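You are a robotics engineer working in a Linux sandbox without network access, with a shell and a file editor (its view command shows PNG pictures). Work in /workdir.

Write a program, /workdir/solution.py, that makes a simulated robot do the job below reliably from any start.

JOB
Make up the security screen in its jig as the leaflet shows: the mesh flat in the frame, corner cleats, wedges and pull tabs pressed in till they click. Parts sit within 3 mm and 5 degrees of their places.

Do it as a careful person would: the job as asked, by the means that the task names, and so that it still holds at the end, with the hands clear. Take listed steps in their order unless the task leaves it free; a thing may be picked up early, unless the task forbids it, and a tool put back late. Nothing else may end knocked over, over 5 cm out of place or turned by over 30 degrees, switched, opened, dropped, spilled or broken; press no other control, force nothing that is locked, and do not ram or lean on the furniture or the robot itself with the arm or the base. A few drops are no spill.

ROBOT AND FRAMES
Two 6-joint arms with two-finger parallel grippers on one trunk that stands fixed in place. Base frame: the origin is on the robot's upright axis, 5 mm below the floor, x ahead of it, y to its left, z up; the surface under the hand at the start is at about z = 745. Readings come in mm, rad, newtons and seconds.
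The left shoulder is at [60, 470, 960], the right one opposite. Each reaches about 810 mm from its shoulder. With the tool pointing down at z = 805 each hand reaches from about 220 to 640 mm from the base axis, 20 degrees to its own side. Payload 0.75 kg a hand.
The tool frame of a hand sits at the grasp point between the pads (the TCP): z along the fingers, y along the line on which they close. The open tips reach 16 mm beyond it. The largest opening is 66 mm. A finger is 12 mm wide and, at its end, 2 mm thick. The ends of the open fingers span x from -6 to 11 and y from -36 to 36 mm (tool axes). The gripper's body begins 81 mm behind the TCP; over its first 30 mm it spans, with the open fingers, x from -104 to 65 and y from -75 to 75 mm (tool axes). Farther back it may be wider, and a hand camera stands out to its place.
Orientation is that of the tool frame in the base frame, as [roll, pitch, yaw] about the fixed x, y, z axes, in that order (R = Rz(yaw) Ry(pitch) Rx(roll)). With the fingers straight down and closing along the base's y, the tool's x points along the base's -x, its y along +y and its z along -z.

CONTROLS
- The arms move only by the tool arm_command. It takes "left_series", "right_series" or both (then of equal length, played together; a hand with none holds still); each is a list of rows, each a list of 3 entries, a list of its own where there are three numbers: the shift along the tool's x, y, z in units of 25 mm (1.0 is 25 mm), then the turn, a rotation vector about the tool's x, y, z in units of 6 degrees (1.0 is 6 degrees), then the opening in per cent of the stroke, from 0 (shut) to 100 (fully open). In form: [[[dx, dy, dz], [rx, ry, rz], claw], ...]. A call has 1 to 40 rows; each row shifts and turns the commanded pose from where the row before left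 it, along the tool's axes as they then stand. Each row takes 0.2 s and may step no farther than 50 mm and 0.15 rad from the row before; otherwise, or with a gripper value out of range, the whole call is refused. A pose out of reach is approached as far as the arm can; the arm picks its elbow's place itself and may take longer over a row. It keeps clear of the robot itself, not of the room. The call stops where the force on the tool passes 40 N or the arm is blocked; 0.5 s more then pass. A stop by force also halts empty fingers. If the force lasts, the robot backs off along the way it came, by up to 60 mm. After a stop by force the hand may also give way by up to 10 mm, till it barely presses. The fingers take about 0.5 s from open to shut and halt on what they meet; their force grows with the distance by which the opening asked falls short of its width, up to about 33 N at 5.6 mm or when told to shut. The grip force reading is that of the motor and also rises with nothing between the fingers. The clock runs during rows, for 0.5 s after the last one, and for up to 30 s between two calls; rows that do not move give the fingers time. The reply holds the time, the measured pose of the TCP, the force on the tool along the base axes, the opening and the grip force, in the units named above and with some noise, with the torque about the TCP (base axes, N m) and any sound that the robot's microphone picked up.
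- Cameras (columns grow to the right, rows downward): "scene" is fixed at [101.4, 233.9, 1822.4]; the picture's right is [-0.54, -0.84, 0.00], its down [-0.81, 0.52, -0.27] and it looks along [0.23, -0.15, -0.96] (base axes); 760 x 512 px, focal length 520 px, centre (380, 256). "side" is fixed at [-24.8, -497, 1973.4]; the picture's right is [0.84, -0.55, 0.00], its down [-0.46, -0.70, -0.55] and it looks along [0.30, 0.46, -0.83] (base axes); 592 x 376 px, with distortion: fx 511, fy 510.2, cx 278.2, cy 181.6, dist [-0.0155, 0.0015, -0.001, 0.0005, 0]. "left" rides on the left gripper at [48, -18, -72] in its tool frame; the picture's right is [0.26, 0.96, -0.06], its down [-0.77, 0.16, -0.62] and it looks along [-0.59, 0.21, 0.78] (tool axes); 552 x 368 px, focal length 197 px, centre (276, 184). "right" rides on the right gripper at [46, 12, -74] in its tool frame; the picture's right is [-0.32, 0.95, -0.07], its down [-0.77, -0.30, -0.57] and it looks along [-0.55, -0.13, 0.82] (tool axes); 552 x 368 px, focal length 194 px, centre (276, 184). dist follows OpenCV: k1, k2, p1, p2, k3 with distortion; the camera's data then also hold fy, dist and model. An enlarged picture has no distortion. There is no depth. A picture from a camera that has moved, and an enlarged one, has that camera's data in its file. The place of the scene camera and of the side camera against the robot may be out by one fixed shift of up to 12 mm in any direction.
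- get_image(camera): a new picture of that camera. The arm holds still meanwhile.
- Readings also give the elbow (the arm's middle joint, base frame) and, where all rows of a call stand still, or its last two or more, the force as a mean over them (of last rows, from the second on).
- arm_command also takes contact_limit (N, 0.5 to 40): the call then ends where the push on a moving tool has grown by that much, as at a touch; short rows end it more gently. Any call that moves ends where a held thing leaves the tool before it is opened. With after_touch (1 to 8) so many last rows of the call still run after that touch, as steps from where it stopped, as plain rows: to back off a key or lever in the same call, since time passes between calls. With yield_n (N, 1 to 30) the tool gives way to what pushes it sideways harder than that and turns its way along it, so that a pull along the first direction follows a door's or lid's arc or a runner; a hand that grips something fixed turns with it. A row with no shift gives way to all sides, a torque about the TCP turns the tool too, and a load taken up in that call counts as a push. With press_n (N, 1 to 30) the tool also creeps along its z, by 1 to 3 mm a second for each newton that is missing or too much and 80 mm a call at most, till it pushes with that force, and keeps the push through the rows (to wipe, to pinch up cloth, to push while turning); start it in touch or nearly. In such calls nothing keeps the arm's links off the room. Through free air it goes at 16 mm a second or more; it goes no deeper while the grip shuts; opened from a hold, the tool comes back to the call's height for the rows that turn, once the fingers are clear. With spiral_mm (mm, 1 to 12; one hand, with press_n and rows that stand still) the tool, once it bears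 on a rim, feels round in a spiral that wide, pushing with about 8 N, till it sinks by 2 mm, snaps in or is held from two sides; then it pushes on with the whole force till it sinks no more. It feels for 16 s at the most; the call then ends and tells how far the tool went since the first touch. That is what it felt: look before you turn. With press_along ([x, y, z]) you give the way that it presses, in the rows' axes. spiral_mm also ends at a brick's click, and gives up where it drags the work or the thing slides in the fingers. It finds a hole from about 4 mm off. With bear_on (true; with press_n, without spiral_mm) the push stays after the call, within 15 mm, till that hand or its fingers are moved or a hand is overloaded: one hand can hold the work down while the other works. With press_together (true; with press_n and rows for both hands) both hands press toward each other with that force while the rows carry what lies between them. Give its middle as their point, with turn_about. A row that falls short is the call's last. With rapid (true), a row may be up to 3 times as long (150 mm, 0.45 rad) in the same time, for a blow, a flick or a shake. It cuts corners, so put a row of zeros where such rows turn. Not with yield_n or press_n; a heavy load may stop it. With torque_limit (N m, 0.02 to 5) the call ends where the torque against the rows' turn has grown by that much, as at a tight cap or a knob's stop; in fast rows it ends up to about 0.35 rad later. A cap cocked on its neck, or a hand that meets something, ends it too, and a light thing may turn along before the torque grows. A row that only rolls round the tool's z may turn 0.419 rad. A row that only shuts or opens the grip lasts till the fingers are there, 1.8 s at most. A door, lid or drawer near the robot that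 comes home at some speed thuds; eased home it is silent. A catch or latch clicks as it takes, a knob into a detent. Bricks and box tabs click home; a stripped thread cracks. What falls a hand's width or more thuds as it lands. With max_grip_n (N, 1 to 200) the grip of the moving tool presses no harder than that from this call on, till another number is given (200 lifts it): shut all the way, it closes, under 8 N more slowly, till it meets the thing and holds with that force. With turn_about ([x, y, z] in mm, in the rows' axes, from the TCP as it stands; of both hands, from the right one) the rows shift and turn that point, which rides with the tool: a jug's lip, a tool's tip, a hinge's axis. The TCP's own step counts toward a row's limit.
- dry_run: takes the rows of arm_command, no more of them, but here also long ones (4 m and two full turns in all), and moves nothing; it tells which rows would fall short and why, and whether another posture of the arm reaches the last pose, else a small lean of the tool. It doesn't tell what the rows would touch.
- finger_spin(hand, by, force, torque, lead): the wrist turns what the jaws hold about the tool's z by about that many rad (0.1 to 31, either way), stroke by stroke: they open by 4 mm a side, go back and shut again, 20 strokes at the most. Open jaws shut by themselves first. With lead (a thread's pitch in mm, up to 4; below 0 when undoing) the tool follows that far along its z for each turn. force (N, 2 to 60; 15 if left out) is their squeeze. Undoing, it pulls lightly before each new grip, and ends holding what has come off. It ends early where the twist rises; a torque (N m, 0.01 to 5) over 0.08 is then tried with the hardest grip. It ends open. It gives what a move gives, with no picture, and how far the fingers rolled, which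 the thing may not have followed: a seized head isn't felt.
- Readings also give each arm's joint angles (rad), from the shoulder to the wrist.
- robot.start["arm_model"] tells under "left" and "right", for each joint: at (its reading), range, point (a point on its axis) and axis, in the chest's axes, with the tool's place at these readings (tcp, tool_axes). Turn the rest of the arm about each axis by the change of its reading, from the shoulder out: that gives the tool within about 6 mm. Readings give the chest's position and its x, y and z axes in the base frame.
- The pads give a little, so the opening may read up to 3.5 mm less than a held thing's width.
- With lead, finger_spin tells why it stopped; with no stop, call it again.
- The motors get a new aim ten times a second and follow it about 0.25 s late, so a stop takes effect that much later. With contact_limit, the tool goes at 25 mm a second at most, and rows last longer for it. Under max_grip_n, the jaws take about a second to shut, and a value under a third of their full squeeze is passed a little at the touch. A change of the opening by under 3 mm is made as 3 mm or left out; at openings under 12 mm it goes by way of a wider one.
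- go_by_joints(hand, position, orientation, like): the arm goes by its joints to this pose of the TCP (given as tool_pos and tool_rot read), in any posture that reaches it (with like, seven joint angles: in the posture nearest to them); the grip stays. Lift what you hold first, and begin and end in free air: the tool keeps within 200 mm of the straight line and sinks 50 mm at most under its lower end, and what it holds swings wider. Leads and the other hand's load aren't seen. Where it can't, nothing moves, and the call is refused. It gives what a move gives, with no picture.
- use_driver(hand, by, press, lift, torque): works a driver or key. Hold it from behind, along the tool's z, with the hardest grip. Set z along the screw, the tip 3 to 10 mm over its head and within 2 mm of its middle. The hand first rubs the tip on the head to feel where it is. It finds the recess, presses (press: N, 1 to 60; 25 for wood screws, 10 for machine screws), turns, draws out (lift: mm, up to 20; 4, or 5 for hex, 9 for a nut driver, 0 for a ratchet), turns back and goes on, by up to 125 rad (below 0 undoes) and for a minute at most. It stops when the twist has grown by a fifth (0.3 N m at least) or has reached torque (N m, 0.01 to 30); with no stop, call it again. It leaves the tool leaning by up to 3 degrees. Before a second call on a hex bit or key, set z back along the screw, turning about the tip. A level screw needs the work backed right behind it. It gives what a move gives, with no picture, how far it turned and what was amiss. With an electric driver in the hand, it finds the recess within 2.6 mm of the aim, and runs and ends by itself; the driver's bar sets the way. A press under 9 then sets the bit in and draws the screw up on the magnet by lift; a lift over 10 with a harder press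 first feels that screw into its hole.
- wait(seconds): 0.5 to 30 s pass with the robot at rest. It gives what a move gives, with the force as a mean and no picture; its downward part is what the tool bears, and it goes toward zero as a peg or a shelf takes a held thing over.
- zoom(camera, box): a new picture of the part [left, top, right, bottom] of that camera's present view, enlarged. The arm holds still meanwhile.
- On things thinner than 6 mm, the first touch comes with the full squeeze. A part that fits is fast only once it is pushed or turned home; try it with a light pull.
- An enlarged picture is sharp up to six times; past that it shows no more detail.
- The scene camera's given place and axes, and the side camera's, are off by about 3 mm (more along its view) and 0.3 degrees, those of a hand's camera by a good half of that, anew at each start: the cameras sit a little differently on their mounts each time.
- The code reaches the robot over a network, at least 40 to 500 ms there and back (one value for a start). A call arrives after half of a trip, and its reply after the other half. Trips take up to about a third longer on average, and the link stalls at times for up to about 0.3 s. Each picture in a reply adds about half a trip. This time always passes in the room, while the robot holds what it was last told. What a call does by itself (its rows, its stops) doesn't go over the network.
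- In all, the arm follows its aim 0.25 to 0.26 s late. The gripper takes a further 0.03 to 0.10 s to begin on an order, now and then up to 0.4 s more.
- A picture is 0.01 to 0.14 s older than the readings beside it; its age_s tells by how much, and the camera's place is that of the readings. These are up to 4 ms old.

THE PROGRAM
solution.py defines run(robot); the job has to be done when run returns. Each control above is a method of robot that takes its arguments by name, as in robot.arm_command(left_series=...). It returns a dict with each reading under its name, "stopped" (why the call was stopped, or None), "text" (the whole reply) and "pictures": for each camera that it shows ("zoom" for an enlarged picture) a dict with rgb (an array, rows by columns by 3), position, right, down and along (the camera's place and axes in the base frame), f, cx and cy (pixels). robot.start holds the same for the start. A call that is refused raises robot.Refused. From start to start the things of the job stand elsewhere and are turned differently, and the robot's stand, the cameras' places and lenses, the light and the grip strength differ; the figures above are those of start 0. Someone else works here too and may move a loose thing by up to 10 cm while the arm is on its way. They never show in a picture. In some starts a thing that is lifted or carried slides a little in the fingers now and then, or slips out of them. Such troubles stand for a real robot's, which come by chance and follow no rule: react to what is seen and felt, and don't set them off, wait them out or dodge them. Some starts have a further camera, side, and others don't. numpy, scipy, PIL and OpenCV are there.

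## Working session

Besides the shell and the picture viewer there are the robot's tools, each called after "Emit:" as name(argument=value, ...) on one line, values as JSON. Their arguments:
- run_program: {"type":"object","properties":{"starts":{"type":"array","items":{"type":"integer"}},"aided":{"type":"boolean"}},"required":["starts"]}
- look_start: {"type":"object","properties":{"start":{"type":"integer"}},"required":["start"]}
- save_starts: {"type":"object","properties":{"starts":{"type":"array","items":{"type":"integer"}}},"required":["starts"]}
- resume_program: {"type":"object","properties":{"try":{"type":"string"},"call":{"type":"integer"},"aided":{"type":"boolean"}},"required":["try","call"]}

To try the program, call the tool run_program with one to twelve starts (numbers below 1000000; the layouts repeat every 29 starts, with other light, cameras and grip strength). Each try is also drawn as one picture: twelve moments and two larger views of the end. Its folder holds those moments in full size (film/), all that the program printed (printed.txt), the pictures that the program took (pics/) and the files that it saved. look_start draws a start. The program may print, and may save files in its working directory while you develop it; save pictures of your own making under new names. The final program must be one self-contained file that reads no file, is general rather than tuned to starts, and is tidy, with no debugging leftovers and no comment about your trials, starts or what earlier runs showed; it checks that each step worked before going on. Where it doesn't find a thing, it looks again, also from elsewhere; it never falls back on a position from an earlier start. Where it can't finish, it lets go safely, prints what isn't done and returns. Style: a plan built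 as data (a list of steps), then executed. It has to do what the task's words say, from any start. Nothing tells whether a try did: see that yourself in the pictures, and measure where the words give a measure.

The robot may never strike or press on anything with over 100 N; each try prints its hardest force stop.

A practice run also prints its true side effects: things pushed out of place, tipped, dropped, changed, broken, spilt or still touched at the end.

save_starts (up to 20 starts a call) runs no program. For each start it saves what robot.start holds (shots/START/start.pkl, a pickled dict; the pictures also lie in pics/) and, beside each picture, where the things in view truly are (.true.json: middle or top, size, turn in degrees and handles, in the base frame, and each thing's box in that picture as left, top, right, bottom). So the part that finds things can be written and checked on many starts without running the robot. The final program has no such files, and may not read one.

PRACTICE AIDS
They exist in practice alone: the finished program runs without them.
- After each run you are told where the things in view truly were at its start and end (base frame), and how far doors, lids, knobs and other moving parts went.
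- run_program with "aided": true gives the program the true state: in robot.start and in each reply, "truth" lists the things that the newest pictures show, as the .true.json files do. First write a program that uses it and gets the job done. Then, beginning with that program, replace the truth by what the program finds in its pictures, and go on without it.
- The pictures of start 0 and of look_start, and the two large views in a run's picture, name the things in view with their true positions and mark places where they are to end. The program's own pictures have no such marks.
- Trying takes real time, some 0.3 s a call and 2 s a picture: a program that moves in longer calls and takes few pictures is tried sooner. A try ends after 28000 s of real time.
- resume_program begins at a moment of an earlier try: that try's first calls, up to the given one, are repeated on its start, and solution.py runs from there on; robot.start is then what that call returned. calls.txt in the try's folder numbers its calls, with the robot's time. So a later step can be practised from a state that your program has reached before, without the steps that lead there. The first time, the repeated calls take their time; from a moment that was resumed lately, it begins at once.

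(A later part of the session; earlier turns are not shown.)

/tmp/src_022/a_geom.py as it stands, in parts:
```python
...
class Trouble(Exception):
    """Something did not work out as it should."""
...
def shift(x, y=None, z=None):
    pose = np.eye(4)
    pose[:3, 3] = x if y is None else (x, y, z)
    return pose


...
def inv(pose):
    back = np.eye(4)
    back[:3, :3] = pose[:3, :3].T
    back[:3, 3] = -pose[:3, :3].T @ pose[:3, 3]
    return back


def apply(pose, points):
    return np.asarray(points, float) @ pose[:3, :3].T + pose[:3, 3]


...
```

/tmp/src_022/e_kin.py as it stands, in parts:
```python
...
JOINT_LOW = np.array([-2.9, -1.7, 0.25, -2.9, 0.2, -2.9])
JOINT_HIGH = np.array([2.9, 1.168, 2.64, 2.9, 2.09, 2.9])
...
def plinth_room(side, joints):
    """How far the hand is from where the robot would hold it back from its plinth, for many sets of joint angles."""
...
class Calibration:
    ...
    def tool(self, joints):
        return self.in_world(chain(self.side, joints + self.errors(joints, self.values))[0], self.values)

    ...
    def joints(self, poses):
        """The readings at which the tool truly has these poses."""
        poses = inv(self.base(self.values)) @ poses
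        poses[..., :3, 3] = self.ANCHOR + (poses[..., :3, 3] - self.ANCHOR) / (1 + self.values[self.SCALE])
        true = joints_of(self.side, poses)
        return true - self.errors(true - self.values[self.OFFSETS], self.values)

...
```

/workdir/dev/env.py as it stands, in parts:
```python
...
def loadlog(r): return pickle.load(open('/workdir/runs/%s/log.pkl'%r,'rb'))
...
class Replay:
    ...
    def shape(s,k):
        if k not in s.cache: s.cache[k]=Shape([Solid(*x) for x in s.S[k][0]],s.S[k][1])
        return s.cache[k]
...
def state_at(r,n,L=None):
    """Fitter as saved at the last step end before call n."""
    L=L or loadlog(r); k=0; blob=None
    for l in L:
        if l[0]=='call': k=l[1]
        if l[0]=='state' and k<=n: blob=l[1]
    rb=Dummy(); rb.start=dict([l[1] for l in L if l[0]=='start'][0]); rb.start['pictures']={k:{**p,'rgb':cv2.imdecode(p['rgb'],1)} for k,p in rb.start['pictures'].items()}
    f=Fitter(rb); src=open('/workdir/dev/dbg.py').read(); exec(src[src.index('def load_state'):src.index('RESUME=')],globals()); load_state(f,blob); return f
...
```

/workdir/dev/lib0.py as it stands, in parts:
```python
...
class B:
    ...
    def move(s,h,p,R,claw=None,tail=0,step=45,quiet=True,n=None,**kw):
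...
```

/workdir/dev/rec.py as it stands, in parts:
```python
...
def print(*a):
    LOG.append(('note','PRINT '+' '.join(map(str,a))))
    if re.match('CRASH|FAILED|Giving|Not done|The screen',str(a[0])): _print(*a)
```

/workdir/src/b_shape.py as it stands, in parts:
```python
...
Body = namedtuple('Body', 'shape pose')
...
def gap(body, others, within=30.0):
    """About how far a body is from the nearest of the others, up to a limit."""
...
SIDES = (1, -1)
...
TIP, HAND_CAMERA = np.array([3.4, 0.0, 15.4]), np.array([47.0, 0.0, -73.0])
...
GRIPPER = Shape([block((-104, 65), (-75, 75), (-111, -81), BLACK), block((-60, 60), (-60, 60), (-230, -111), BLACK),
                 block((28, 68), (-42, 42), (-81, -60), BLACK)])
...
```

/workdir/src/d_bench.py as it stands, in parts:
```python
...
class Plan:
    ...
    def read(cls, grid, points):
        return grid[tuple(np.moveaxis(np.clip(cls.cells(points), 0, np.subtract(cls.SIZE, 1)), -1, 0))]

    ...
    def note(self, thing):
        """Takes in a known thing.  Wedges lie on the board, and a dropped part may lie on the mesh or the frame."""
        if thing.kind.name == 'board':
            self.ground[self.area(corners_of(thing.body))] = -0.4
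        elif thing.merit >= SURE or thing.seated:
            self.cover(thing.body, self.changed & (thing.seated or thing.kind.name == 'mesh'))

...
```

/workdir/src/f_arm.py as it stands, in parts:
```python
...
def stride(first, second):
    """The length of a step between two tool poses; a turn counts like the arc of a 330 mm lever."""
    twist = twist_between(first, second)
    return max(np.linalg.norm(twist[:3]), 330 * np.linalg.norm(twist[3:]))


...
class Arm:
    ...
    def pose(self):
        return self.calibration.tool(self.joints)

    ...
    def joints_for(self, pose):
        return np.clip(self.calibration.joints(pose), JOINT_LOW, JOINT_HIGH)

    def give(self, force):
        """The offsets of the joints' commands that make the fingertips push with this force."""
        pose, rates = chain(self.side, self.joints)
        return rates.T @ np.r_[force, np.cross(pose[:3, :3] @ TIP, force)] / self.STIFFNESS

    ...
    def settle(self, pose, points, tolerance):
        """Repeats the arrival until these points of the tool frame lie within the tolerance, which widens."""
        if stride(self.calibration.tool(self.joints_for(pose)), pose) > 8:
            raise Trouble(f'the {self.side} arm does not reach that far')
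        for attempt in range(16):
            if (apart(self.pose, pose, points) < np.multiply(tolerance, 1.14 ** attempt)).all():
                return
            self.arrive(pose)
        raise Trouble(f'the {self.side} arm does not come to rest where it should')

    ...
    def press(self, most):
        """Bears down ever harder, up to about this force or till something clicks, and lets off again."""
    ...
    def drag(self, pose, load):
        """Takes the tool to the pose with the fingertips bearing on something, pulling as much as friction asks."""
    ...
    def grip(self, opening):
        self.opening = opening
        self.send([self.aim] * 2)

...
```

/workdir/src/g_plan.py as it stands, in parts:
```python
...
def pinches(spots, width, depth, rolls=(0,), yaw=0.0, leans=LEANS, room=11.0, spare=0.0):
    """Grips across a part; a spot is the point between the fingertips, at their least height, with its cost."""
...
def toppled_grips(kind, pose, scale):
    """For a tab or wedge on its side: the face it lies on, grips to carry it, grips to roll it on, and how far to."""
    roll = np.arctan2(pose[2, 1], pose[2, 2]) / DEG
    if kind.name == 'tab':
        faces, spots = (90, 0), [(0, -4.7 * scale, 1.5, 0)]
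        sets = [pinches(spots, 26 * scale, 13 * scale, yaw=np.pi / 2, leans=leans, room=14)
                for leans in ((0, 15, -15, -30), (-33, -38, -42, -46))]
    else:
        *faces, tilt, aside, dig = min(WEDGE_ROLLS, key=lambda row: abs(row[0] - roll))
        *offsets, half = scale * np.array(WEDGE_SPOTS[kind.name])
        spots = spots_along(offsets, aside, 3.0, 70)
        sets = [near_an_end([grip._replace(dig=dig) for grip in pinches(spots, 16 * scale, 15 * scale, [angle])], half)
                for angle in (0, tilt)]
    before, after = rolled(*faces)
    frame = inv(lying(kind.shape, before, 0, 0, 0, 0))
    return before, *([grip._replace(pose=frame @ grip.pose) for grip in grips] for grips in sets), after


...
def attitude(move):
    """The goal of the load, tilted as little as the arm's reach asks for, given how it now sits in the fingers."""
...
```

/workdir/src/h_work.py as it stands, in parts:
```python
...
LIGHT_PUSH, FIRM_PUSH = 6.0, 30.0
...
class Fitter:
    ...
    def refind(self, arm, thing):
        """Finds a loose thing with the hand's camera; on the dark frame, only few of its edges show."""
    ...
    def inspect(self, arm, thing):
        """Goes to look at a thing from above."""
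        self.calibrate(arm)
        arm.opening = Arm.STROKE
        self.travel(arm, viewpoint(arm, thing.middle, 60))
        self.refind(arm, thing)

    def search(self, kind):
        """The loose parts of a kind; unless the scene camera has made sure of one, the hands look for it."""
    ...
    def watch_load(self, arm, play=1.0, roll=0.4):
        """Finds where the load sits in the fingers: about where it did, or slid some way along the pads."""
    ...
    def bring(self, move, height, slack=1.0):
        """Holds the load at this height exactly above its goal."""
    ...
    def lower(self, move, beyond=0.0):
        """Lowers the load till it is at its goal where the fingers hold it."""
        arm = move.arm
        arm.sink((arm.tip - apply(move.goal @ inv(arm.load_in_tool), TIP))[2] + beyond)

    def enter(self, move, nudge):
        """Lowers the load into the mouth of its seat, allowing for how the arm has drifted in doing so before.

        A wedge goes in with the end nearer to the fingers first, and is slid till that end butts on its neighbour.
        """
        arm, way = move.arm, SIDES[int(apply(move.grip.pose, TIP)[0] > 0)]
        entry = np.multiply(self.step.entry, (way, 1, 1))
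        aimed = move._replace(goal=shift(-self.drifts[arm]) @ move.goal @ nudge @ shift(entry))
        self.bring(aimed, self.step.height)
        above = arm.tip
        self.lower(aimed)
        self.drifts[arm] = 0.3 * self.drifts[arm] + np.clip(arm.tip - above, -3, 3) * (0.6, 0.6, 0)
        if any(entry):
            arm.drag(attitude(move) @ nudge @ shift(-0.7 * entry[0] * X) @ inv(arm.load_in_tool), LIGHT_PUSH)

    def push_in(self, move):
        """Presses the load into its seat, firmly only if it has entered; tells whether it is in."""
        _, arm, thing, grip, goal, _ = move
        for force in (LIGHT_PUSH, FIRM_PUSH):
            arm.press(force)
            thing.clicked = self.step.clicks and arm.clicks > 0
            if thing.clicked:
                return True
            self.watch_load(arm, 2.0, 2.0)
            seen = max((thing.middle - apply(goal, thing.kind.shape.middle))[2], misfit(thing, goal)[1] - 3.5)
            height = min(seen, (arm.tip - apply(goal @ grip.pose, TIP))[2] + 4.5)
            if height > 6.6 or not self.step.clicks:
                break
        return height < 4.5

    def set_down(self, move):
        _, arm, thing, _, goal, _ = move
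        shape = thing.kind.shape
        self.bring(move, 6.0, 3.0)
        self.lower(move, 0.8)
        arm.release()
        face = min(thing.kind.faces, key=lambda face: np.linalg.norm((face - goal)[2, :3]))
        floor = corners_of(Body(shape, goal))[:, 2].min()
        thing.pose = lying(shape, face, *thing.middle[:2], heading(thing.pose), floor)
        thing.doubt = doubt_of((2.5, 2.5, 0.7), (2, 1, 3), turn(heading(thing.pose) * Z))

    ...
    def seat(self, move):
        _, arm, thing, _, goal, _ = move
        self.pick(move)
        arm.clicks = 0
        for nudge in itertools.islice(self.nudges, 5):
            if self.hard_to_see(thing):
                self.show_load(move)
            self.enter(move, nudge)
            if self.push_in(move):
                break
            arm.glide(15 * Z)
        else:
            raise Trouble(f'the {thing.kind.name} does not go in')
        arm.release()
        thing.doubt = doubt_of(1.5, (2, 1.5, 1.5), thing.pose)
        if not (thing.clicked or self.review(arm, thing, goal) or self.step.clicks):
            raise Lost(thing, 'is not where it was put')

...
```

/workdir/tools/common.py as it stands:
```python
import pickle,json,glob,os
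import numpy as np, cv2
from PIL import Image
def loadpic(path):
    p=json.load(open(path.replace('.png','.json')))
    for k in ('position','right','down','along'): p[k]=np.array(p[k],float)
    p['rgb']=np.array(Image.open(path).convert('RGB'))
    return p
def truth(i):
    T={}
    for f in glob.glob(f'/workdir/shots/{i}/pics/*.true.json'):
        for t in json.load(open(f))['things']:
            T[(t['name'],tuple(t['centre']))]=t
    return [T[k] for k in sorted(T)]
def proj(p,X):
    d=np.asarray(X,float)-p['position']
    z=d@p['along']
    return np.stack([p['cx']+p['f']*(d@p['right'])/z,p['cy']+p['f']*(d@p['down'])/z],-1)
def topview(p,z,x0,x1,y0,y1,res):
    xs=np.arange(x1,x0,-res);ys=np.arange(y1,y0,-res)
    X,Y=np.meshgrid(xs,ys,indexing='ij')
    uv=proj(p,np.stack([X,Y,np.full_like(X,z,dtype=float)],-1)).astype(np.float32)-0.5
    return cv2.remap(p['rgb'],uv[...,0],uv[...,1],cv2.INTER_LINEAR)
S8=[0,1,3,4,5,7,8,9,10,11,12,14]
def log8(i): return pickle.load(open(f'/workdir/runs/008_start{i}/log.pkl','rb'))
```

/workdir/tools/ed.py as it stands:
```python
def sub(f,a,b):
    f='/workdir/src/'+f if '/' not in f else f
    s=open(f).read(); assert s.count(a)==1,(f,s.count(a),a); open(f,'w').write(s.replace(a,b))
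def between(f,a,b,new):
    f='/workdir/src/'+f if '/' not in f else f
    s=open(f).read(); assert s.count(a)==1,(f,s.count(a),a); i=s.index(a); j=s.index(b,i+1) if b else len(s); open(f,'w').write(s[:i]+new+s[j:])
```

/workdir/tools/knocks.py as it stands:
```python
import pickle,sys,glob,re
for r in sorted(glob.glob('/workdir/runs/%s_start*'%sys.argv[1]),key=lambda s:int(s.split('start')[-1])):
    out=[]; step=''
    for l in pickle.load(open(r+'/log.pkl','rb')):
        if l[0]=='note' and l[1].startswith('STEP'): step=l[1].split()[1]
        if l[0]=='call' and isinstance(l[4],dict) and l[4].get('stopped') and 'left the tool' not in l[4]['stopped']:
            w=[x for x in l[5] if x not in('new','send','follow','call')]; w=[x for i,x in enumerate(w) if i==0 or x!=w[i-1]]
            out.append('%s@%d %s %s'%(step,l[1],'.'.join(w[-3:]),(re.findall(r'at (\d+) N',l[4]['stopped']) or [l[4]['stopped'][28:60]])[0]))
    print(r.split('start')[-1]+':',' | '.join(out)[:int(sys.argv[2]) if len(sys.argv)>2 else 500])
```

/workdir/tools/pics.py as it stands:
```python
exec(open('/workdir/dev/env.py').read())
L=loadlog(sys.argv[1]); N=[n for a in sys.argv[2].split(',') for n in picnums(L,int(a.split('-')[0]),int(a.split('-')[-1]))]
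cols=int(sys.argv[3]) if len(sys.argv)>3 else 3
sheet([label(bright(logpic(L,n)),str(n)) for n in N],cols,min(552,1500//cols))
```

View /tmp/a.png

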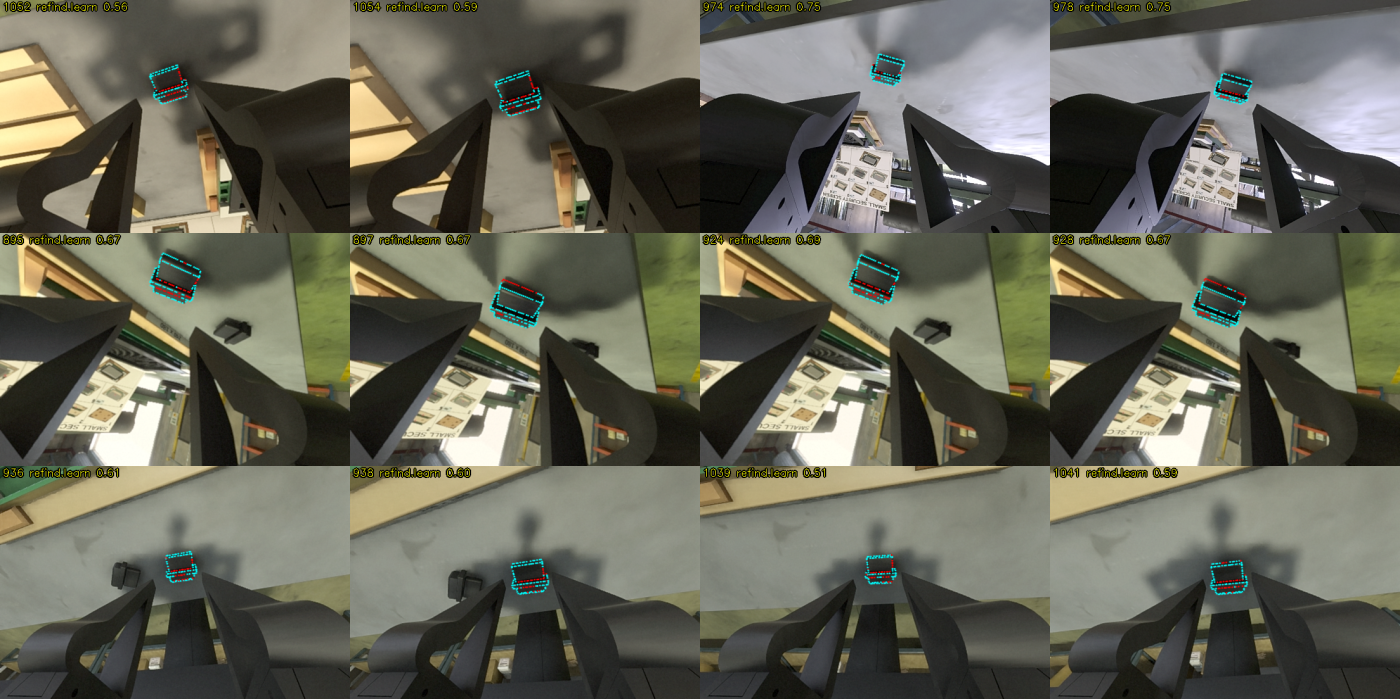

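```bash
cd /workdir && cat > /tmp/t.py <<'E'
exec(open('/workdir/dev/env.py').read())
L=loadlog('024_start64'); f=state_at('024_start64',900,L); b=f.bench; a=[a for a in f.arms if a.side=='left'][0]
for l in L:
    if l[0]=='call' and l[1] in(899,901,902,904,933):
        a.note(l[4]); print(l[1],a.joints,a.tip,a.pose[:3,2],a.pose[:3,0],'plinth %.0f'%plinth_room('left',a.joints[None])[0],[t for t in l[4]['text'].split('\n') if 'allow' in t or 'torque' in t and 'left' in t])
        print('   ',[(k,round(gap(Body(GRIPPER,a.pose),[v])),round(gap(a.fingers,[v]))) for k,v in [*b.fixtures.items(),*((t.kind.name,t.body) for t in b.things)] if min(gap(Body(GRIPPER,a.pose),[v]),gap(a.fingers,[v]))<20])
    if l[0]=='call': n=l[1]
    if l[0]=='move' and 893<=n<=905: print(n,l[1])
print(JOINT_LOW,JOINT_HIGH)
E
python3 /tmp/t.py; sed -n '/^TIP/,$p' src/b_shape.py; python3 tools/pics.py 024_start64 892,897 2
```

```text
894 arrive [ 1.6  0.1 -0.5 -0.2  0.1  0.2] lag [  2 -10   0   4   0  -8]
896 arrive [-0.5  0.6 -0.9  0.2  0.2 -0.2] lag [  3  -9 -15   5   0 -12]
898 arrive [-0.1  0.5  2.7 -0.3  0.   0.4] lag [  2  -8 -21   8  -1  -5]
899 [-1.31  1.18  0.71  0.72  1.6  -2.04] [328.78  -2.37 766.96] [ 0.53  0.41 -0.74] [-0.59 -0.45 -0.67] plinth 34 ['left_torque: [-0.01, 0.06, -0.01]', "left joints allow a turn about the tool's z of: [3.142, -0.873]"]
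    [('trunk 0', 20, 30), ('tab', 30, 8)]
899 arrive [ 0.6 -2.1  3.1 -0.4 -0.1  0.2] lag [  2 -18  -1   9  -8 -10]
900 arrive [-0.2 -1.4  6.  -1.  -0.3  0.1] lag [  3  -1 -27   8   5   2]
901 [-1.31  1.16  0.75  0.72  1.59 -2.05] [327.97   0.74 766.05] [ 0.53  0.41 -0.74] [-0.59 -0.45 -0.67] plinth 33 ['left_torque: [0.06, 0.11, 0.0]', "left joints allow a turn about the tool's z of: [3.142, -0.873]"]
    [('trunk 0', 19, 30), ('tab', 30, 8)]
901 arrive [-0.2  0.9  2.1 -0.2 -0.   0.1] lag [  2  -1 -36   9   6   4]
902 [-1.31  1.17  0.72  0.72  1.57 -2.07] [330.63  -7.53 766.6 ] [ 0.54  0.38 -0.75] [-0.58 -0.47 -0.66] plinth 34 ['left_torque: [0.07, 0.1, -0.02]', "left joints allow a turn about the tool's z of: [3.316, -0.873]"]
    [('tab', 30, 8)]
902 glide [  0.   -0.  -21.1] err [ 2.5 -7.7 21.7 -2.2 -0.8 -0. ]
904 [-1.31  1.18  0.72  0.72  1.56 -2.07] [331.09  -8.62 762.35] [ 0.54  0.37 -0.75] [-0.58 -0.47 -0.66] plinth 34 ['left_torque: [0.06, 0.06, -0.01]', "left joints allow a turn about the tool's z of: [3.316, -0.873]"]
    [('trunk 0', 19, 30), ('tab', 30, 4)]
933 [-1.3   1.18  0.72  0.7   1.57 -2.06] [329.81  -5.67 759.55] [ 0.53  0.38 -0.76] [-0.59 -0.47 -0.65] plinth 34 ['left_torque: [0.04, 0.12, -0.02]', "left joints allow a turn about the tool's z of: [3.142, -0.873]"]
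    [('trunk 0', 19, 30), ('tab', 30, 2)]
[-2.9  -1.7   0.25 -2.9   0.2  -2.9 ] [2.9  1.17 2.64 2.9  2.09 2.9 ]
TIP, HAND_CAMERA = np.array([3.4, 0.0, 15.4]), np.array([47.0, 0.0, -73.0])
FINGER_SECTIONS = ((15.4, -1.3, 8.6, -0.1, 0.7), (-30, -16.3, 17.9, 3.6, 20.5), (-62, -30, 26, 5, 36))


@functools.lru_cache(maxsize=200)
def finger_shape(opening, sections=FINGER_SECTIONS):
    """Both fingers in the tool frame."""
    solids = []
    for side in SIDES:
        rings = [[(x, side * (opening / 2 + y), z) for x, y in ((x0, y0), (x1, y0), (x1, y1), (x0, y1))]
                 for z, x0, x1, y0, y1 in sections]
        solids += [Solid(pair, BLACK) for pair in zip(rings, rings[1:])]
    return Shape(solids)


@functools.lru_cache(maxsize=200)
def jaws_shape(opening):
    """The fingers together with the room between them."""
    rings = [[(x, side * (opening / 2 + y), z) for x, side in ((x0, -1), (x1, -1), (x1, 1), (x0, 1))]
             for z, x0, x1, _, y in FINGER_SECTIONS]
    return Shape([Solid(pair, BLACK) for pair in zip(rings, rings[1:])])


GRIPPER = Shape([block((-104, 65), (-75, 75), (-111, -81), BLACK), block((-60, 60), (-60, 60), (-230, -111), BLACK),
                 block((28, 68), (-42, 42), (-81, -60), BLACK)])


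def trunk_solids():
    """The robot's plinth, and the room that each arm keeps free round its own foot."""
    ring = [97 * turn(k * np.pi / 4 * Z)[:3, 0] for k in range(8)]
    feet = [Solid([shoulder + ring + z * Z for z in (-220, 40)], BLACK) for shoulder in SHOULDERS.values()]
    return [block((-100, 160), (-590, 590), (740, 800), BLACK), *feet]


def leaflet_solids():
    """Origin under the middle of the lower edge; it leans back along y."""
    return [Solid([[(x, 0, 0), (x, 155, 270), (x, 220, 0)] for x in (-225, 225)], WHITE)]
```

```bash
cd /workdir && python3 - <<'E'
exec(open('tools/ed.py').read())
sub('f_arm.py','''        if stride(self.calibration.tool(self.joints_for(pose)), pose) > 8:
            raise Trouble(f'the {self.side} arm does not reach that far')
''','''        self.check_reach(pose, 8.0)
''')
sub('f_arm.py','''    def give(self, force):''','''    def check_reach(self, pose, tolerance):
        if stride(self.calibration.tool(self.joints_for(pose)), pose) > tolerance:
            raise Trouble(f'the {self.side} arm does not reach that far')

    def give(self, force):''')
sub('h_work.py','''            self.refind(arm, thing)
            arm.settle(shift((grip.depth + 5)''','''            self.refind(arm, thing)
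            arm.check_reach(thing.pose @ grip.pose, 3.0)
            arm.settle(shift((grip.depth + 5)''')
between('h_work.py','    def enter(','    def set_down(','''    def enter(self, move, nudge):
        """Lowers the load into the mouth of its seat, allowing for how the arm has drifted in doing so before.

        A short bar is slid in from outside till it drops behind the stops.  A wedge goes in with the end nearer to
        the fingers first, and is slid till that end butts on its neighbour.
        """
        arm, way = move.arm, SIDES[int(apply(move.grip.pose, TIP)[0] > 0)]
        entry = np.multiply(self.step.entry, (way, 1, 1))
        aimed = move._replace(goal=shift(-self.drifts[arm]) @ move.goal @ nudge @ shift(entry))
        self.bring(aimed, self.step.height)
        above = arm.tip
        self.lower(aimed)
        self.drifts[arm] = 0.3 * self.drifts[arm] + np.clip(arm.tip - above, -3, 3) * (0.6, 0.6, 0)
        for beyond in (0, 0.35, 0.7) if any(entry) else ():
            pose = attitude(move) @ nudge @ shift(-beyond * entry * (1, 1, 0)) @ inv(arm.load_in_tool)
            arm.drag(pose, LIGHT_PUSH)
            if arm.clicks if self.step.clicks else (arm.tip - apply(pose, TIP))[2] < 2:
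                break

    def push_in(self, move, aim):
        """Presses the load into its seat, firmly only if it has entered; tells whether it is about as low as the aim."""
        _, arm, thing, grip, *_ = move
        for force in (LIGHT_PUSH, FIRM_PUSH):
            arm.press(force)
            thing.clicked = self.step.clicks and arm.clicks > 0
            if thing.clicked:
                return True
            self.watch_load(arm, 2.0, 2.0)
            rises = (apply(thing.pose, thing.kind.shape.corners) - apply(aim, thing.kind.shape.corners))[:, 2]
            height = min(max(rises.mean(), rises.max() - 3.5), (arm.tip - apply(aim @ grip.pose, TIP))[2] + 4.5)
            if height > 6.6 or not self.step.clicks:
                break
        return height < 4.5

''')
sub('h_work.py','''            self.enter(move, nudge)
            if self.push_in(move):''','''            aim = attitude(move)
            self.enter(move, nudge)
            if self.push_in(move, aim):''')
sub('g_plan.py','''        faces, spots = (90, 0), [(0, -4.7 * scale, 1.5, 0)]
        sets = [pinches(spots, 26 * scale, 13 * scale, yaw=np.pi / 2, leans=leans, room=14)
                for leans in ((0, 15, -15, -30), (-33, -38, -42, -46))]''','''        faces = (90, 0)
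        sets = [pinches([(0, -aside * scale, 1.5, 0)], 26 * scale, 13 * scale, yaw=np.pi / 2, leans=leans, room=14)
                for aside, leans in ((9.0, (0, -15, -30)), (4.7, (-33, -38, -42, -46)))]''')
E
python3 tools/show.py 024_start66 804 870 ncv | grep -v "arrive" | cut -c1-130 | head -48; python3 tools/tr.py 024s66 804 900 'short wedge' | cut -c1-100 | head -50
```

```text
804 glide.glide.follow r 4 1484.0 [553.2, -56.2, 805.8] F [0.4, -0.2, -3.9] w 23.8
804 glide [ 0.  -0.1 32. ] err [-1.3 -0.7 -4.5 -0.5  0.6  0. ]
804    seat right cost 0.5 at [12.5  0.  11.4] z [28.  0.] off [ 0.   0.3 -0.9  1.2  0.   0.2] click True
804 STEP 12 left short wedge
805 clear_view.park.follow r 39 1492.6 [197.1, -664.4, 1031.5] F [2.9, -3.7, 1.0] w 23.8
806    survey sw1.5[365 -39 750]/90
815 glide.glide.follow l 4 1523.8 [370.8, -27.0, 755.4] F [-2.0, 2.3, 3.2] w 28.0
815 glide [  0.1   0.1 -20.6] err [-0.8  2.5 -2.4  0.6  0.  -0. ]
816 new.pick.grip l 2 1525.2 [372.0, -28.2, 755.6] F [3.4, -5.5, 6.9] w 14.7
817 glide.glide.follow l 4 1526.9 [372.5, -25.2, 785.2] F [2.8, -5.5, -3.5] w 14.7
817 glide [ 0.  0. 35.] err [ 0.9  3.1 -5.6  0.7  0.3 -0. ]
818    watch_load TRUE d[14  0 -6] tilt 91 vs 92
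818    pick w 14.7 in hand [ 1.6  2.1  0.  -0.1  0.3 -0.1]
820    watch_load TRUE d[14  0 -6] tilt 55 vs 56
822    watch_load TRUE d[13  0 -6] tilt 55 vs 56
823 glide.glide.follow l 1 1535.0 [360.6, 9.4, 764.3] F [-7.2, 9.5, 10.0] w 14.7
823 glide [-0.  -0.  -5.6] err [ 1.2 -1.1  5.7 -0.4 -0.   0.1]
824 new.lower.sink l 1 1536.0 [360.8, 9.3, 764.2] F [-9.9, 10.8, 12.9] w 14.7
825 new.lower.sink l 1 1536.9 [360.9, 9.2, 764.2] F [-10.2, 12.0, 16.6] w 14.7
825    lower [ 1.3  5.   1.3 -0.4 -0.   0.3]
826 new.tumble.grip l 2 1542.9 [359.9, 7.1, 765.1] F [-8.6, 9.4, 15.2] w 18.5
827 glide.glide.follow l 7 1545.1 [378.0, 17.6, 765.5] F [-7.3, 5.6, 4.1] w 17.1
827 glide [19.1 11.  -0. ] err [-1.  -0.7  0.3 -0.1  0.1 -0.3]
828 tumble.release.follow l 2 1546.3 [376.4, 16.4, 767.1] F [-3.5, 3.1, 5.7] w 24.5
829 glide.glide.follow l 4 1547.9 [391.3, 26.5, 788.6] F [-0.2, -0.2, -4.1] w 25.2
829 glide [16.1  8.8 26.2] err [-0.8  1.  -5.1  0.5  0.2 -0.1]
830 clear_view.park.follow l 27 1554.2 [204.6, 665.7, 1028.2] F [3.4, 3.2, 1.0] w 25.2
832    survey sw1.8[355   1 750]/90
832    tumble left cost 10.2 at [-12.5  -4.5   7.8] z [ 10. -80.] to [340.7  -3.8 754. ]
839 glide.glide.follow l 4 1581.9 [365.8, 15.0, 756.6] F [-0.2, -1.3, 2.6] w 28.3
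839 glide [  0.1   0.1 -21.8] err [-0.1  0.6 -1.3 -0.   0.1 -0.1]
840 new.pick.grip l 2 1583.2 [366.8, 15.7, 756.4] F [-0.1, 0.9, 3.1] w 14.7
841 glide.glide.follow l 4 1584.8 [365.3, 16.4, 788.4] F [0.7, -0.3, -3.5] w 14.7
841 glide [ 0.  0. 35.] err [-0.9  0.9 -3.2  0.4  0.4  0.1]
842    watch_load TRUE d[13  0 -6] tilt 91 vs 92
842    pick w 14.7 in hand [-0.5  1.6 -0.   0.  -0.2 -0.1]
844    watch_load TRUE d[13  0 -6] tilt 55 vs 56
846    watch_load TRUE d[14  0 -6] tilt 55 vs 56
847 glide.glide.follow l 1 1592.9 [360.6, 22.0, 763.9] F [-7.1, 7.8, 7.6] w 14.7
847 glide [-0. -0. -6.] err [ 0.5 -0.2  5.1 -0.3 -0.   0.1]
848 new.lower.sink l 1 1593.9 [360.9, 21.7, 763.9] F [-7.7, 9.7, 11.0] w 14.7
849 new.lower.sink l 1 1594.9 [362.0, 20.2, 764.0] F [-9.7, 12.5, 14.2] w 14.7
849    lower [ 3.1  3.9  2.2 -0.5 -0.1  0.5]
850 new.tumble.grip l 2 1596.2 [360.6, 18.5, 765.2] F [-7.2, 8.6, 13.2] w 18.5
851 glide.glide.follow l 7 1598.3 [377.6, 27.9, 765.4] F [-6.7, 5.0, 4.1] w 17.5
851 glide [19.1 11.  -0. ] err [-2.1 -1.8  0.1 -0.2  0.  -0.5]
852 tumble.release.follow l 2 1599.5 [376.3, 26.8, 767.2] F [-6.6, 5.3, 7.1] w 24.8
853 glide.glide.follow l 4 1601.1 [391.6, 36.3, 788.4] F [0.1, 0.3, -4.2] w 25.5
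```

```bash
cd /workdir && cat tools/tr.py; python3 - <<'E'
exec(open('/workdir/dev/env.py').read())
for r,a,b in (('024_start66',814,832),('024_start62',660,682),('024_start71',590,620)):
  for l in loadlog(r):
    if l[0]=='call' and a<=l[1]<=b and ('tumble' in l[5]):
        h='left' if 'left_series' in l[3] else 'right'
        if l[2]!='arm_command' or 'arrive' in l[5]: continue
        T=[t for t in l[4].get('truth',[]) if 'wedge' in t['name'] and 'board' not in t['name']]; p=np.array(l[4][h+'_tool_pos'])
        t=min(T,key=lambda t:np.linalg.norm((t['centre']-p)[:2])-100*(t['tilt']>20)); print(r[-2:],l[1],l[5][-3:-1],p,l[4][h+'_force'][2],l[4][h+'_grip_width'],t['centre'],t['tilt'])
E
python3 tools/pics.py 024_start66 822,825,826,827,828,829 3
```

```text
import pickle,sys,re
L=pickle.load(open('/workdir/runs/%s/log.pkl'%sys.argv[1].replace('s','_start'),'rb')); a,b=int(sys.argv[2]),int(sys.argv[3]); seen=set()
for l in L:
    if l[0]=='call' and a<=l[1]<=b and isinstance(l[4],dict):
        new=[t for t in ('%s y%d t%d %s'%(' '.join('%d'%c for c in t['centre']),t['yaw'],t['tilt'],'-'.join('%d'%z for z in t['foot_top_z'])) for t in l[4].get('truth',[]) if re.search(sys.argv[4],t['name'])) if t not in seen]
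        seen|=set(new)
        if new: print(l[1],' | '.join(new))
66 815 ['glide', 'follow'] [370.8 -27.  755.4] 3.2 28.0 [380.0, -40.0, 744.0] 90
66 816 ['pick', 'grip'] [372.  -28.2 755.6] 6.9 14.7 [380.0, -41.0, 744.0] 90
66 817 ['glide', 'follow'] [372.5 -25.2 785.2] -3.5 14.7 [381.0, -38.0, 774.0] 91
66 823 ['glide', 'follow'] [360.6   9.4 764.3] 10.0 14.7 [355.0, -5.0, 748.0] 55
66 824 ['lower', 'sink'] [360.8   9.3 764.2] 12.9 14.7 [355.0, -5.0, 748.0] 55
66 825 ['lower', 'sink'] [360.9   9.2 764.2] 16.6 14.7 [355.0, -5.0, 748.0] 54
66 826 ['tumble', 'grip'] [359.9   7.1 765.1] 15.2 18.5 [353.0, -8.0, 744.0] 80
66 827 ['glide', 'follow'] [378.   17.6 765.5] 4.1 17.1 [371.0, 2.0, 744.0] 80
66 828 ['release', 'follow'] [376.4  16.4 767.1] 5.7 24.5 [369.0, 1.0, 744.0] 90
66 829 ['glide', 'follow'] [391.3  26.5 788.6] -4.1 25.2 [369.0, 1.0, 744.0] 90
66 830 ['park', 'follow'] [ 204.6  665.7 1028.2] 1.0 25.2 [369.0, 1.0, 744.0] 90
62 662 ['glide', 'follow'] [ 431.  -140.5  757.9] 3.9 26.9 [464.0, -163.0, 743.0] 49
62 663 ['pick', 'sink'] [ 431.  -140.   756.6] 4.3 26.9 [464.0, -163.0, 743.0] 49
62 664 ['pick', 'grip'] [ 430.8 -139.9  756.2] 4.7 13.6 [464.0, -163.0, 743.0] 49
62 665 ['glide', 'follow'] [ 429.9 -138.6  790. ] -4.0 13.6 [464.0, -163.0, 743.0] 49
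62 672 ['glide', 'follow'] [342.4 -25.7 757.8] 6.5 13.6 [351.0, 42.0, 748.0] 58
62 673 ['lower', 'sink'] [342.5 -24.8 757.6] 8.8 13.6 [352.0, 43.0, 748.0] 58
62 674 ['lower', 'sink'] [343.5 -23.6 757.6] 11.0 13.6 [352.0, 44.0, 748.0] 58
62 675 ['tumble', 'grip'] [346.7 -23.3 760.6] 1.9 17.3 [357.0, 44.0, 745.0] 79
62 676 ['glide', 'follow'] [325.5 -25.  759.5] -3.5 16.7 [345.0, 44.0, 743.0] 49
62 677 ['release', 'follow'] [326.  -25.1 761. ] -2.5 24.8 [344.0, 44.0, 743.0] 49
62 678 ['glide', 'follow'] [306.7 -27.6 785.5] -3.9 24.8 [344.0, 44.0, 743.0] 49
62 679 ['park', 'follow'] [ 189.2 -661.8 1028.8] 1.9 24.8 [332.0, -284.0, 753.0] 0Traceback (most recent call last):
  File "<stdin>", line 8, in <module>
ValueError: min() iterable argument is empty
```

View /tmp/a.png

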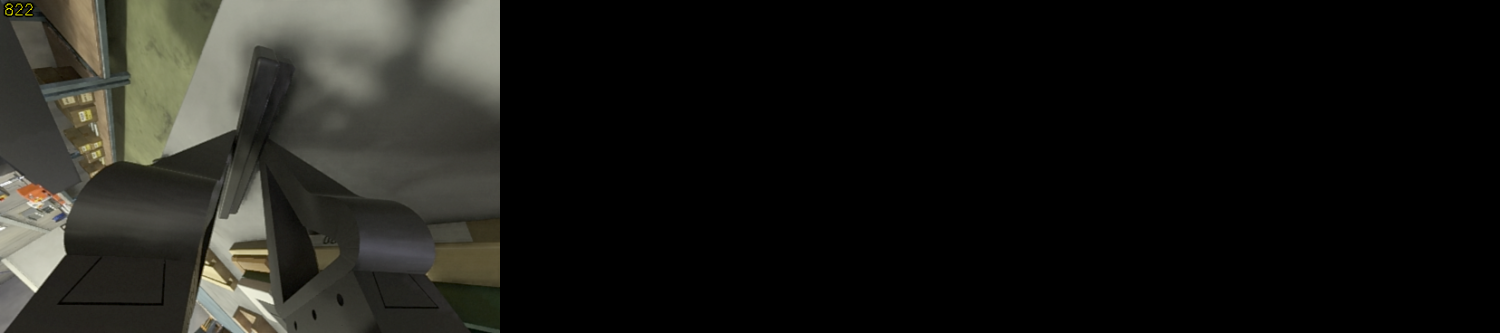

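```bash
cd /workdir && awk '$3>=468 && $3<=790' runs/024_start71/notes.txt | grep -v "press 6\|watch_load" | cut -c1-190; python3 tools/tr.py 024s71 588 625 'long wedge' | cut -c1-100; python3 tools/knocks.py 024 2>&1 | grep "^71" | cut -c1-220
```

```text
71 s8 468 watch_sheet [-1.2  1.   1.3 -0.  -0.   0.1] [1.4 1.4]
71 s9 468 STEP 9 far long wedge
71 s9 469 survey lw1.7[ 482 -316  759] lw1.6[ 438 -319  759]
71 s9 481 pick w 15.5 in hand [-0.5  0.6 -2.1  6.8 -0.4 -0.1]
71 s9 482 ! seat the long wedge slipped out of the fingers
71 s9 482 PRINT far long wedge: the long wedge slipped out of the fingers
71 s9 503 survey lw1.6[ 506 -191  750]/179 lw1.7[ 437 -319  759]
71 s9 513 ! pick the right arm was stopped in row 1 (right hand): the force on the tool passed its limit at 40 N (the readings are from after the stop)
71 s9 513 ! seat the right arm was stopped in row 1 (right hand): the force on the tool passed its limit at 40 N (the readings are from after the stop)
71 s9 513 PRINT far long wedge: the right arm was stopped in row 1 (right hand): the force on the tool passed its limit at 40 N (the readings are from after the stop)
71 s9 533 survey lw1.6[ 506 -191  750]/179 lw1.7[ 440 -319  759]
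71 s9 544 pick w 15.5 in hand [-1.3 -0.4 -0.3 -6.9 -0.4 -0.3]
71 s9 571 lower [ 1.5 -0.6  2.4 -5.4 -0.5 -0.2]
71 s9 578 press 30.0 True
71 s9 580 seat right cost 5.2 at [-56.9   0.   12.3] z [41. -5.] off [ 1.2 -1.1 -1.  -6.  -0.5  0.5] click True
71 s10 580 STEP 10 near long wedge
71 s10 597 survey lw1.8[ 506 -191  750]/179
71 s10 607 pick w 15.4 in hand [ 0.5  0.1  1.4 -0.5  1.9 -0.3]
71 s10 613 lower [ 1.1  0.5  0.1 -0.   0.3  0.2]
71 s10 633 survey lw1.6[349 147 750]/179
71 s10 633 tumble right cost 6.5 at [-72.5  -0.   12.5] z [ 0. -0.] to [339.6 144.4 758.1]
71 s10 643 pick w 15.4 in hand [-0.3 -0.  -1.3  0.1 -0.2  0.4]
71 s10 644 ! tumble the left arm did not get where it was sent
71 s10 644 PRINT near long wedge: the left arm did not get where it was sent
71 s10 666 survey lw1.9[387 241 749]/49
71 s10 700 ! pick the left arm does not come to rest where it should
71 s10 700 ! seat the left arm does not come to rest where it should
71 s10 700 PRINT near long wedge: the left arm does not come to rest where it should
71 s10 717 survey lw1.9[386 240 749]/48
71 s10 729 ! pick the long wedge sits askew in the fingers
71 s10 729 ! seat the long wedge sits askew in the fingers
71 s10 729 PRINT near long wedge: the long wedge sits askew in the fingers
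71 s10 735 lower [ 0.  -0.1 -0.3  0.   0.   0.1]
71 s10 754 survey lw1.8[489 205 749]/49
71 s10 765 pick w 15.4 in hand [  1.4   1.3   0.7 -14.3  -0.    0.2]
71 s10 774 lower [-0.5 -0.8  1.4  0.1  0.4 -0.1]
71 s10 783 press 30.0 True
71 s10 785 seat left cost 7.0 at [56.9  1.1 10.9] z [-20. -13.] off [-0.5 -0.2  0.2  0.5  0.4 -0.5] click True
71 s11 785 STEP 11 right short wedge
```

```bash
cd /workdir && python3 tools/show.py 024_start71 474 483 ncv | grep -v "watch_load\|arrive\." | cut -c1-130; python3 tools/show.py 024_start71 508 515 cv | cut -c1-130; python3 tools/show.py 024_start71 611 618 c | cut -c1-130;  python3 tools/show.py 024_start71 643 646 cv | cut -c1-230; python3 tools/show.py 024_start71 668 700 v | cut -c1-130 | tail -22
```

```text
474 arrive [0.4 0.1 0.5 0.4 0.  0. ] lag [ 7 -6 -3 -2  4  8]
476 glide.glide.follow r 3 884.2 [458.8, -250.4, 780.1] F [-0.4, -1.0, 6.6] w 27.3
476 glide [ -1.8  -0.1 -13.5] err [ 0.5  0.   3.2 -0.1 -0.3 -0.2]
477 new.pick.sink r 1 885.1 [458.9, -250.4, 779.9] F [-2.5, -1.1, 10.0] w 27.2
478 new.pick.sink r 1 886.0 [458.9, -250.4, 779.8] F [-1.0, 0.2, 11.0] w 26.9
479 new.pick.grip r 2 887.4 [460.0, -250.2, 779.4] F [-1.4, -2.5, 12.4] w 15.5
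480 glide.glide.follow r 4 888.9 [458.9, -250.6, 811.7] F [6.7, 5.6, -5.6] w 15.5
480 glide [ 0.  0. 35.] err [-1.1 -0.4 -2.8 -0.3  0.7  0.1]
481    pick w 15.5 in hand [-0.5  0.6 -2.1  6.8 -0.4 -0.1]
482 arm_command stopped in row 31 (right hand): the held thing left the tool; the commanded pose is now the measured one ['stopped
482   ! seat the long wedge slipped out of the fingers
482 PRINT far long wedge: the long wedge slipped out of the fingers
483 free_hands.release.follow r 2 898.5 [486.9, -126.3, 867.9] F [0.1, 1.0, 1.9] w 8.0
509 arrive.arrive.follow r 4 947.8 [418.6, -377.3, 790.3] F [1.4, -0.4, 1.8] w 28.0
509 arrive [0.3 0.3 0.4 0.  0.1 0.2] lag [ 6 -6  5  9 -4 -9]
510 glide.glide.follow r 3 949.1 [421.3, -377.1, 779.0] F [-7.1, -0.4, 7.6] w 28.1
510 glide [  1.6   0.1 -13.6] err [ 1.2  0.   2.3  0.  -0.1  0.1]
511 new.pick.sink r 1 950.0 [421.7, -376.8, 778.9] F [-6.7, -1.2, 10.7] w 28.3
512 new.pick.sink r 1 951.0 [422.4, -376.6, 778.6] F [-7.6, -3.1, 16.4] w 28.6
513 arm_command stopped in row 1 (right hand): the force on the tool passed its limit at 40 N (the readings are from after the sto
513 new.pick.grip r 2 951.9 [421.6, -375.7, 778.4] F [-0.3, -0.9, 1.5] w 15.5
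514 free_hands.release.follow r 2 953.0 [422.8, -376.1, 778.7] F [-4.1, -1.6, 7.6] w 23.7
515 glide.glide.follow r 4 954.6 [417.0, -375.8, 809.5] F [4.7, -0.4, -4.5] w 23.7
515 glide [-3.7 -0.3 31.8] err [-2.1  0.8 -1.  -0.1  0.2  0.6]
612 glide.glide.follow r 1 1128.8 [325.7, 81.5, 763.5] F [-1.3, -10.2, 4.6] w 15.4
613 new.lower.sink r 1 1129.8 [325.6, 82.1, 762.7] F [-2.3, -9.7, 5.1] w 15.4
614 new.tumble.grip r 2 1132.1 [327.2, 82.6, 764.5] F [0.9, -0.2, 0.8] w 19.5
615 glide.glide.follow r 7 1134.3 [310.9, 75.2, 763.4] F [3.4, 11.0, -4.4] w 19.2
616 tumble.release.follow r 2 1135.4 [311.7, 75.2, 766.5] F [2.4, 7.4, -2.5] w 27.2
617 arm_command None ["right hand out of reach, approached as far as the arm can: row 2 (row 2: the arm would meet the robot's bod
617 glide.glide.follow r 4 1136.5 [303.1, 70.9, 767.8] F [1.7, 10.6, -5.0] w 27.2
644 arm_command None ['left hand out of reach, approached as far as the arm can: row 26 (row 26: the arm would meet the other arm; short by 10.0 mm and 0.0 rad)']
644 arrive.arrive.follow l 31 1192.7 [324.7, 234.6, 842.9] F [0.7, 0.2, 1.6] w 15.4
645 glide.glide.follow l 5 1194.4 [317.7, 234.9, 911.5] F [0.6, 0.9, -4.2] w 15.4
645 glide [ 0.  0. 20.] err [-6.5  0.3 48.9  1.   1.9  0.4]
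646 arm_command None ['left hand out of reach, approached as far as the arm can: row 22 (row 22: the arm would meet the other arm; short by 6.0 mm and 0.0 rad)']
646 glide.glide.follow l 24 1199.8 [310.3, 232.4, 847.3] F [0.8, -0.1, 2.0] w 15.4
646 glide [  -0.    -0.  -133.8] err [-7.9 -2.4 69.2  0.1  1.5  0.1]
680 arm_command None ['left hand out of reach, approached as far as the arm can: row 3 (row 3: the arm would meet the other arm; s
680 arrive [  0.4 -13.8  16.2  -1.7  -0.3  -0.4] lag [ 19  34  27  33 -22 -38]
682 arm_command None ['left hand out of reach, approached as far as the arm can: row 3 (row 3: the arm would meet the other arm; s
682 arrive [  0.7 -10.2  15.3  -1.4  -0.5  -0.6] lag [ 16  35  15  22 -18 -31]
684 arm_command None ['left hand out of reach, approached as far as the arm can: row 3 (row 3: the arm would meet the other arm; s
684 arrive [  0.6 -12.4  16.   -1.5  -0.4  -0.3] lag [ 18  34  25  30 -23 -34]
686 arm_command None ['left hand out of reach, approached as far as the arm can: row 3 (row 3: the arm would meet the other arm; s
686 arrive [  0.4 -11.5  15.6  -1.5  -0.5  -0.7] lag [ 18  36  17  23 -17 -32]
688 arm_command None ['left hand out of reach, approached as far as the arm can: row 3 (row 3: the arm would meet the other arm; s
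688 arrive [  0.1 -11.7  14.9  -1.3  -0.4  -0.5] lag [ 19  32  22  27 -22 -33]
690 arm_command None ['left hand out of reach, approached as far as the arm can: row 3 (row 3: the arm would meet the other arm; s
690 arrive [  1.4 -11.8  15.2  -1.5  -0.7  -0.4] lag [ 17  31  23  23 -21 -29]
692 arm_command None ['left hand out of reach, approached as far as the arm can: row 3 (row 3: the arm would meet the other arm; s
692 arrive [  0.5 -11.9  15.5  -1.6  -0.4  -0.3] lag [ 17  34  22  31 -20 -34]
694 arm_command None ['left hand out of reach, approached as far as the arm can: row 3 (row 3: the arm would meet the other arm; s
694 arrive [  1.4 -12.2  16.5  -1.6  -0.6  -0.6] lag [ 17  36  21  24 -20 -33]
696 arm_command None ['left hand out of reach, approached as far as the arm can: row 3 (row 3: the arm would meet the other arm; s
696 arrive [ -0.  -11.2  15.7  -1.4  -0.4  -0.2] lag [ 18  34  22  31 -25 -33]
698 arm_command None ['left hand out of reach, approached as far as the arm can: row 3 (row 3: the arm would meet the other arm; s
698 arrive [  1.2 -12.2  15.5  -1.7  -0.7  -0.4] lag [ 18  33  21  22 -19 -26]
700 arm_command None ['left hand out of reach, approached as far as the arm can: row 3 (row 3: the arm would meet the other arm; s
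700 arrive [  0.7 -11.5  14.7  -1.4  -0.4  -0.5] lag [ 17  31  21  25 -20 -33]
```

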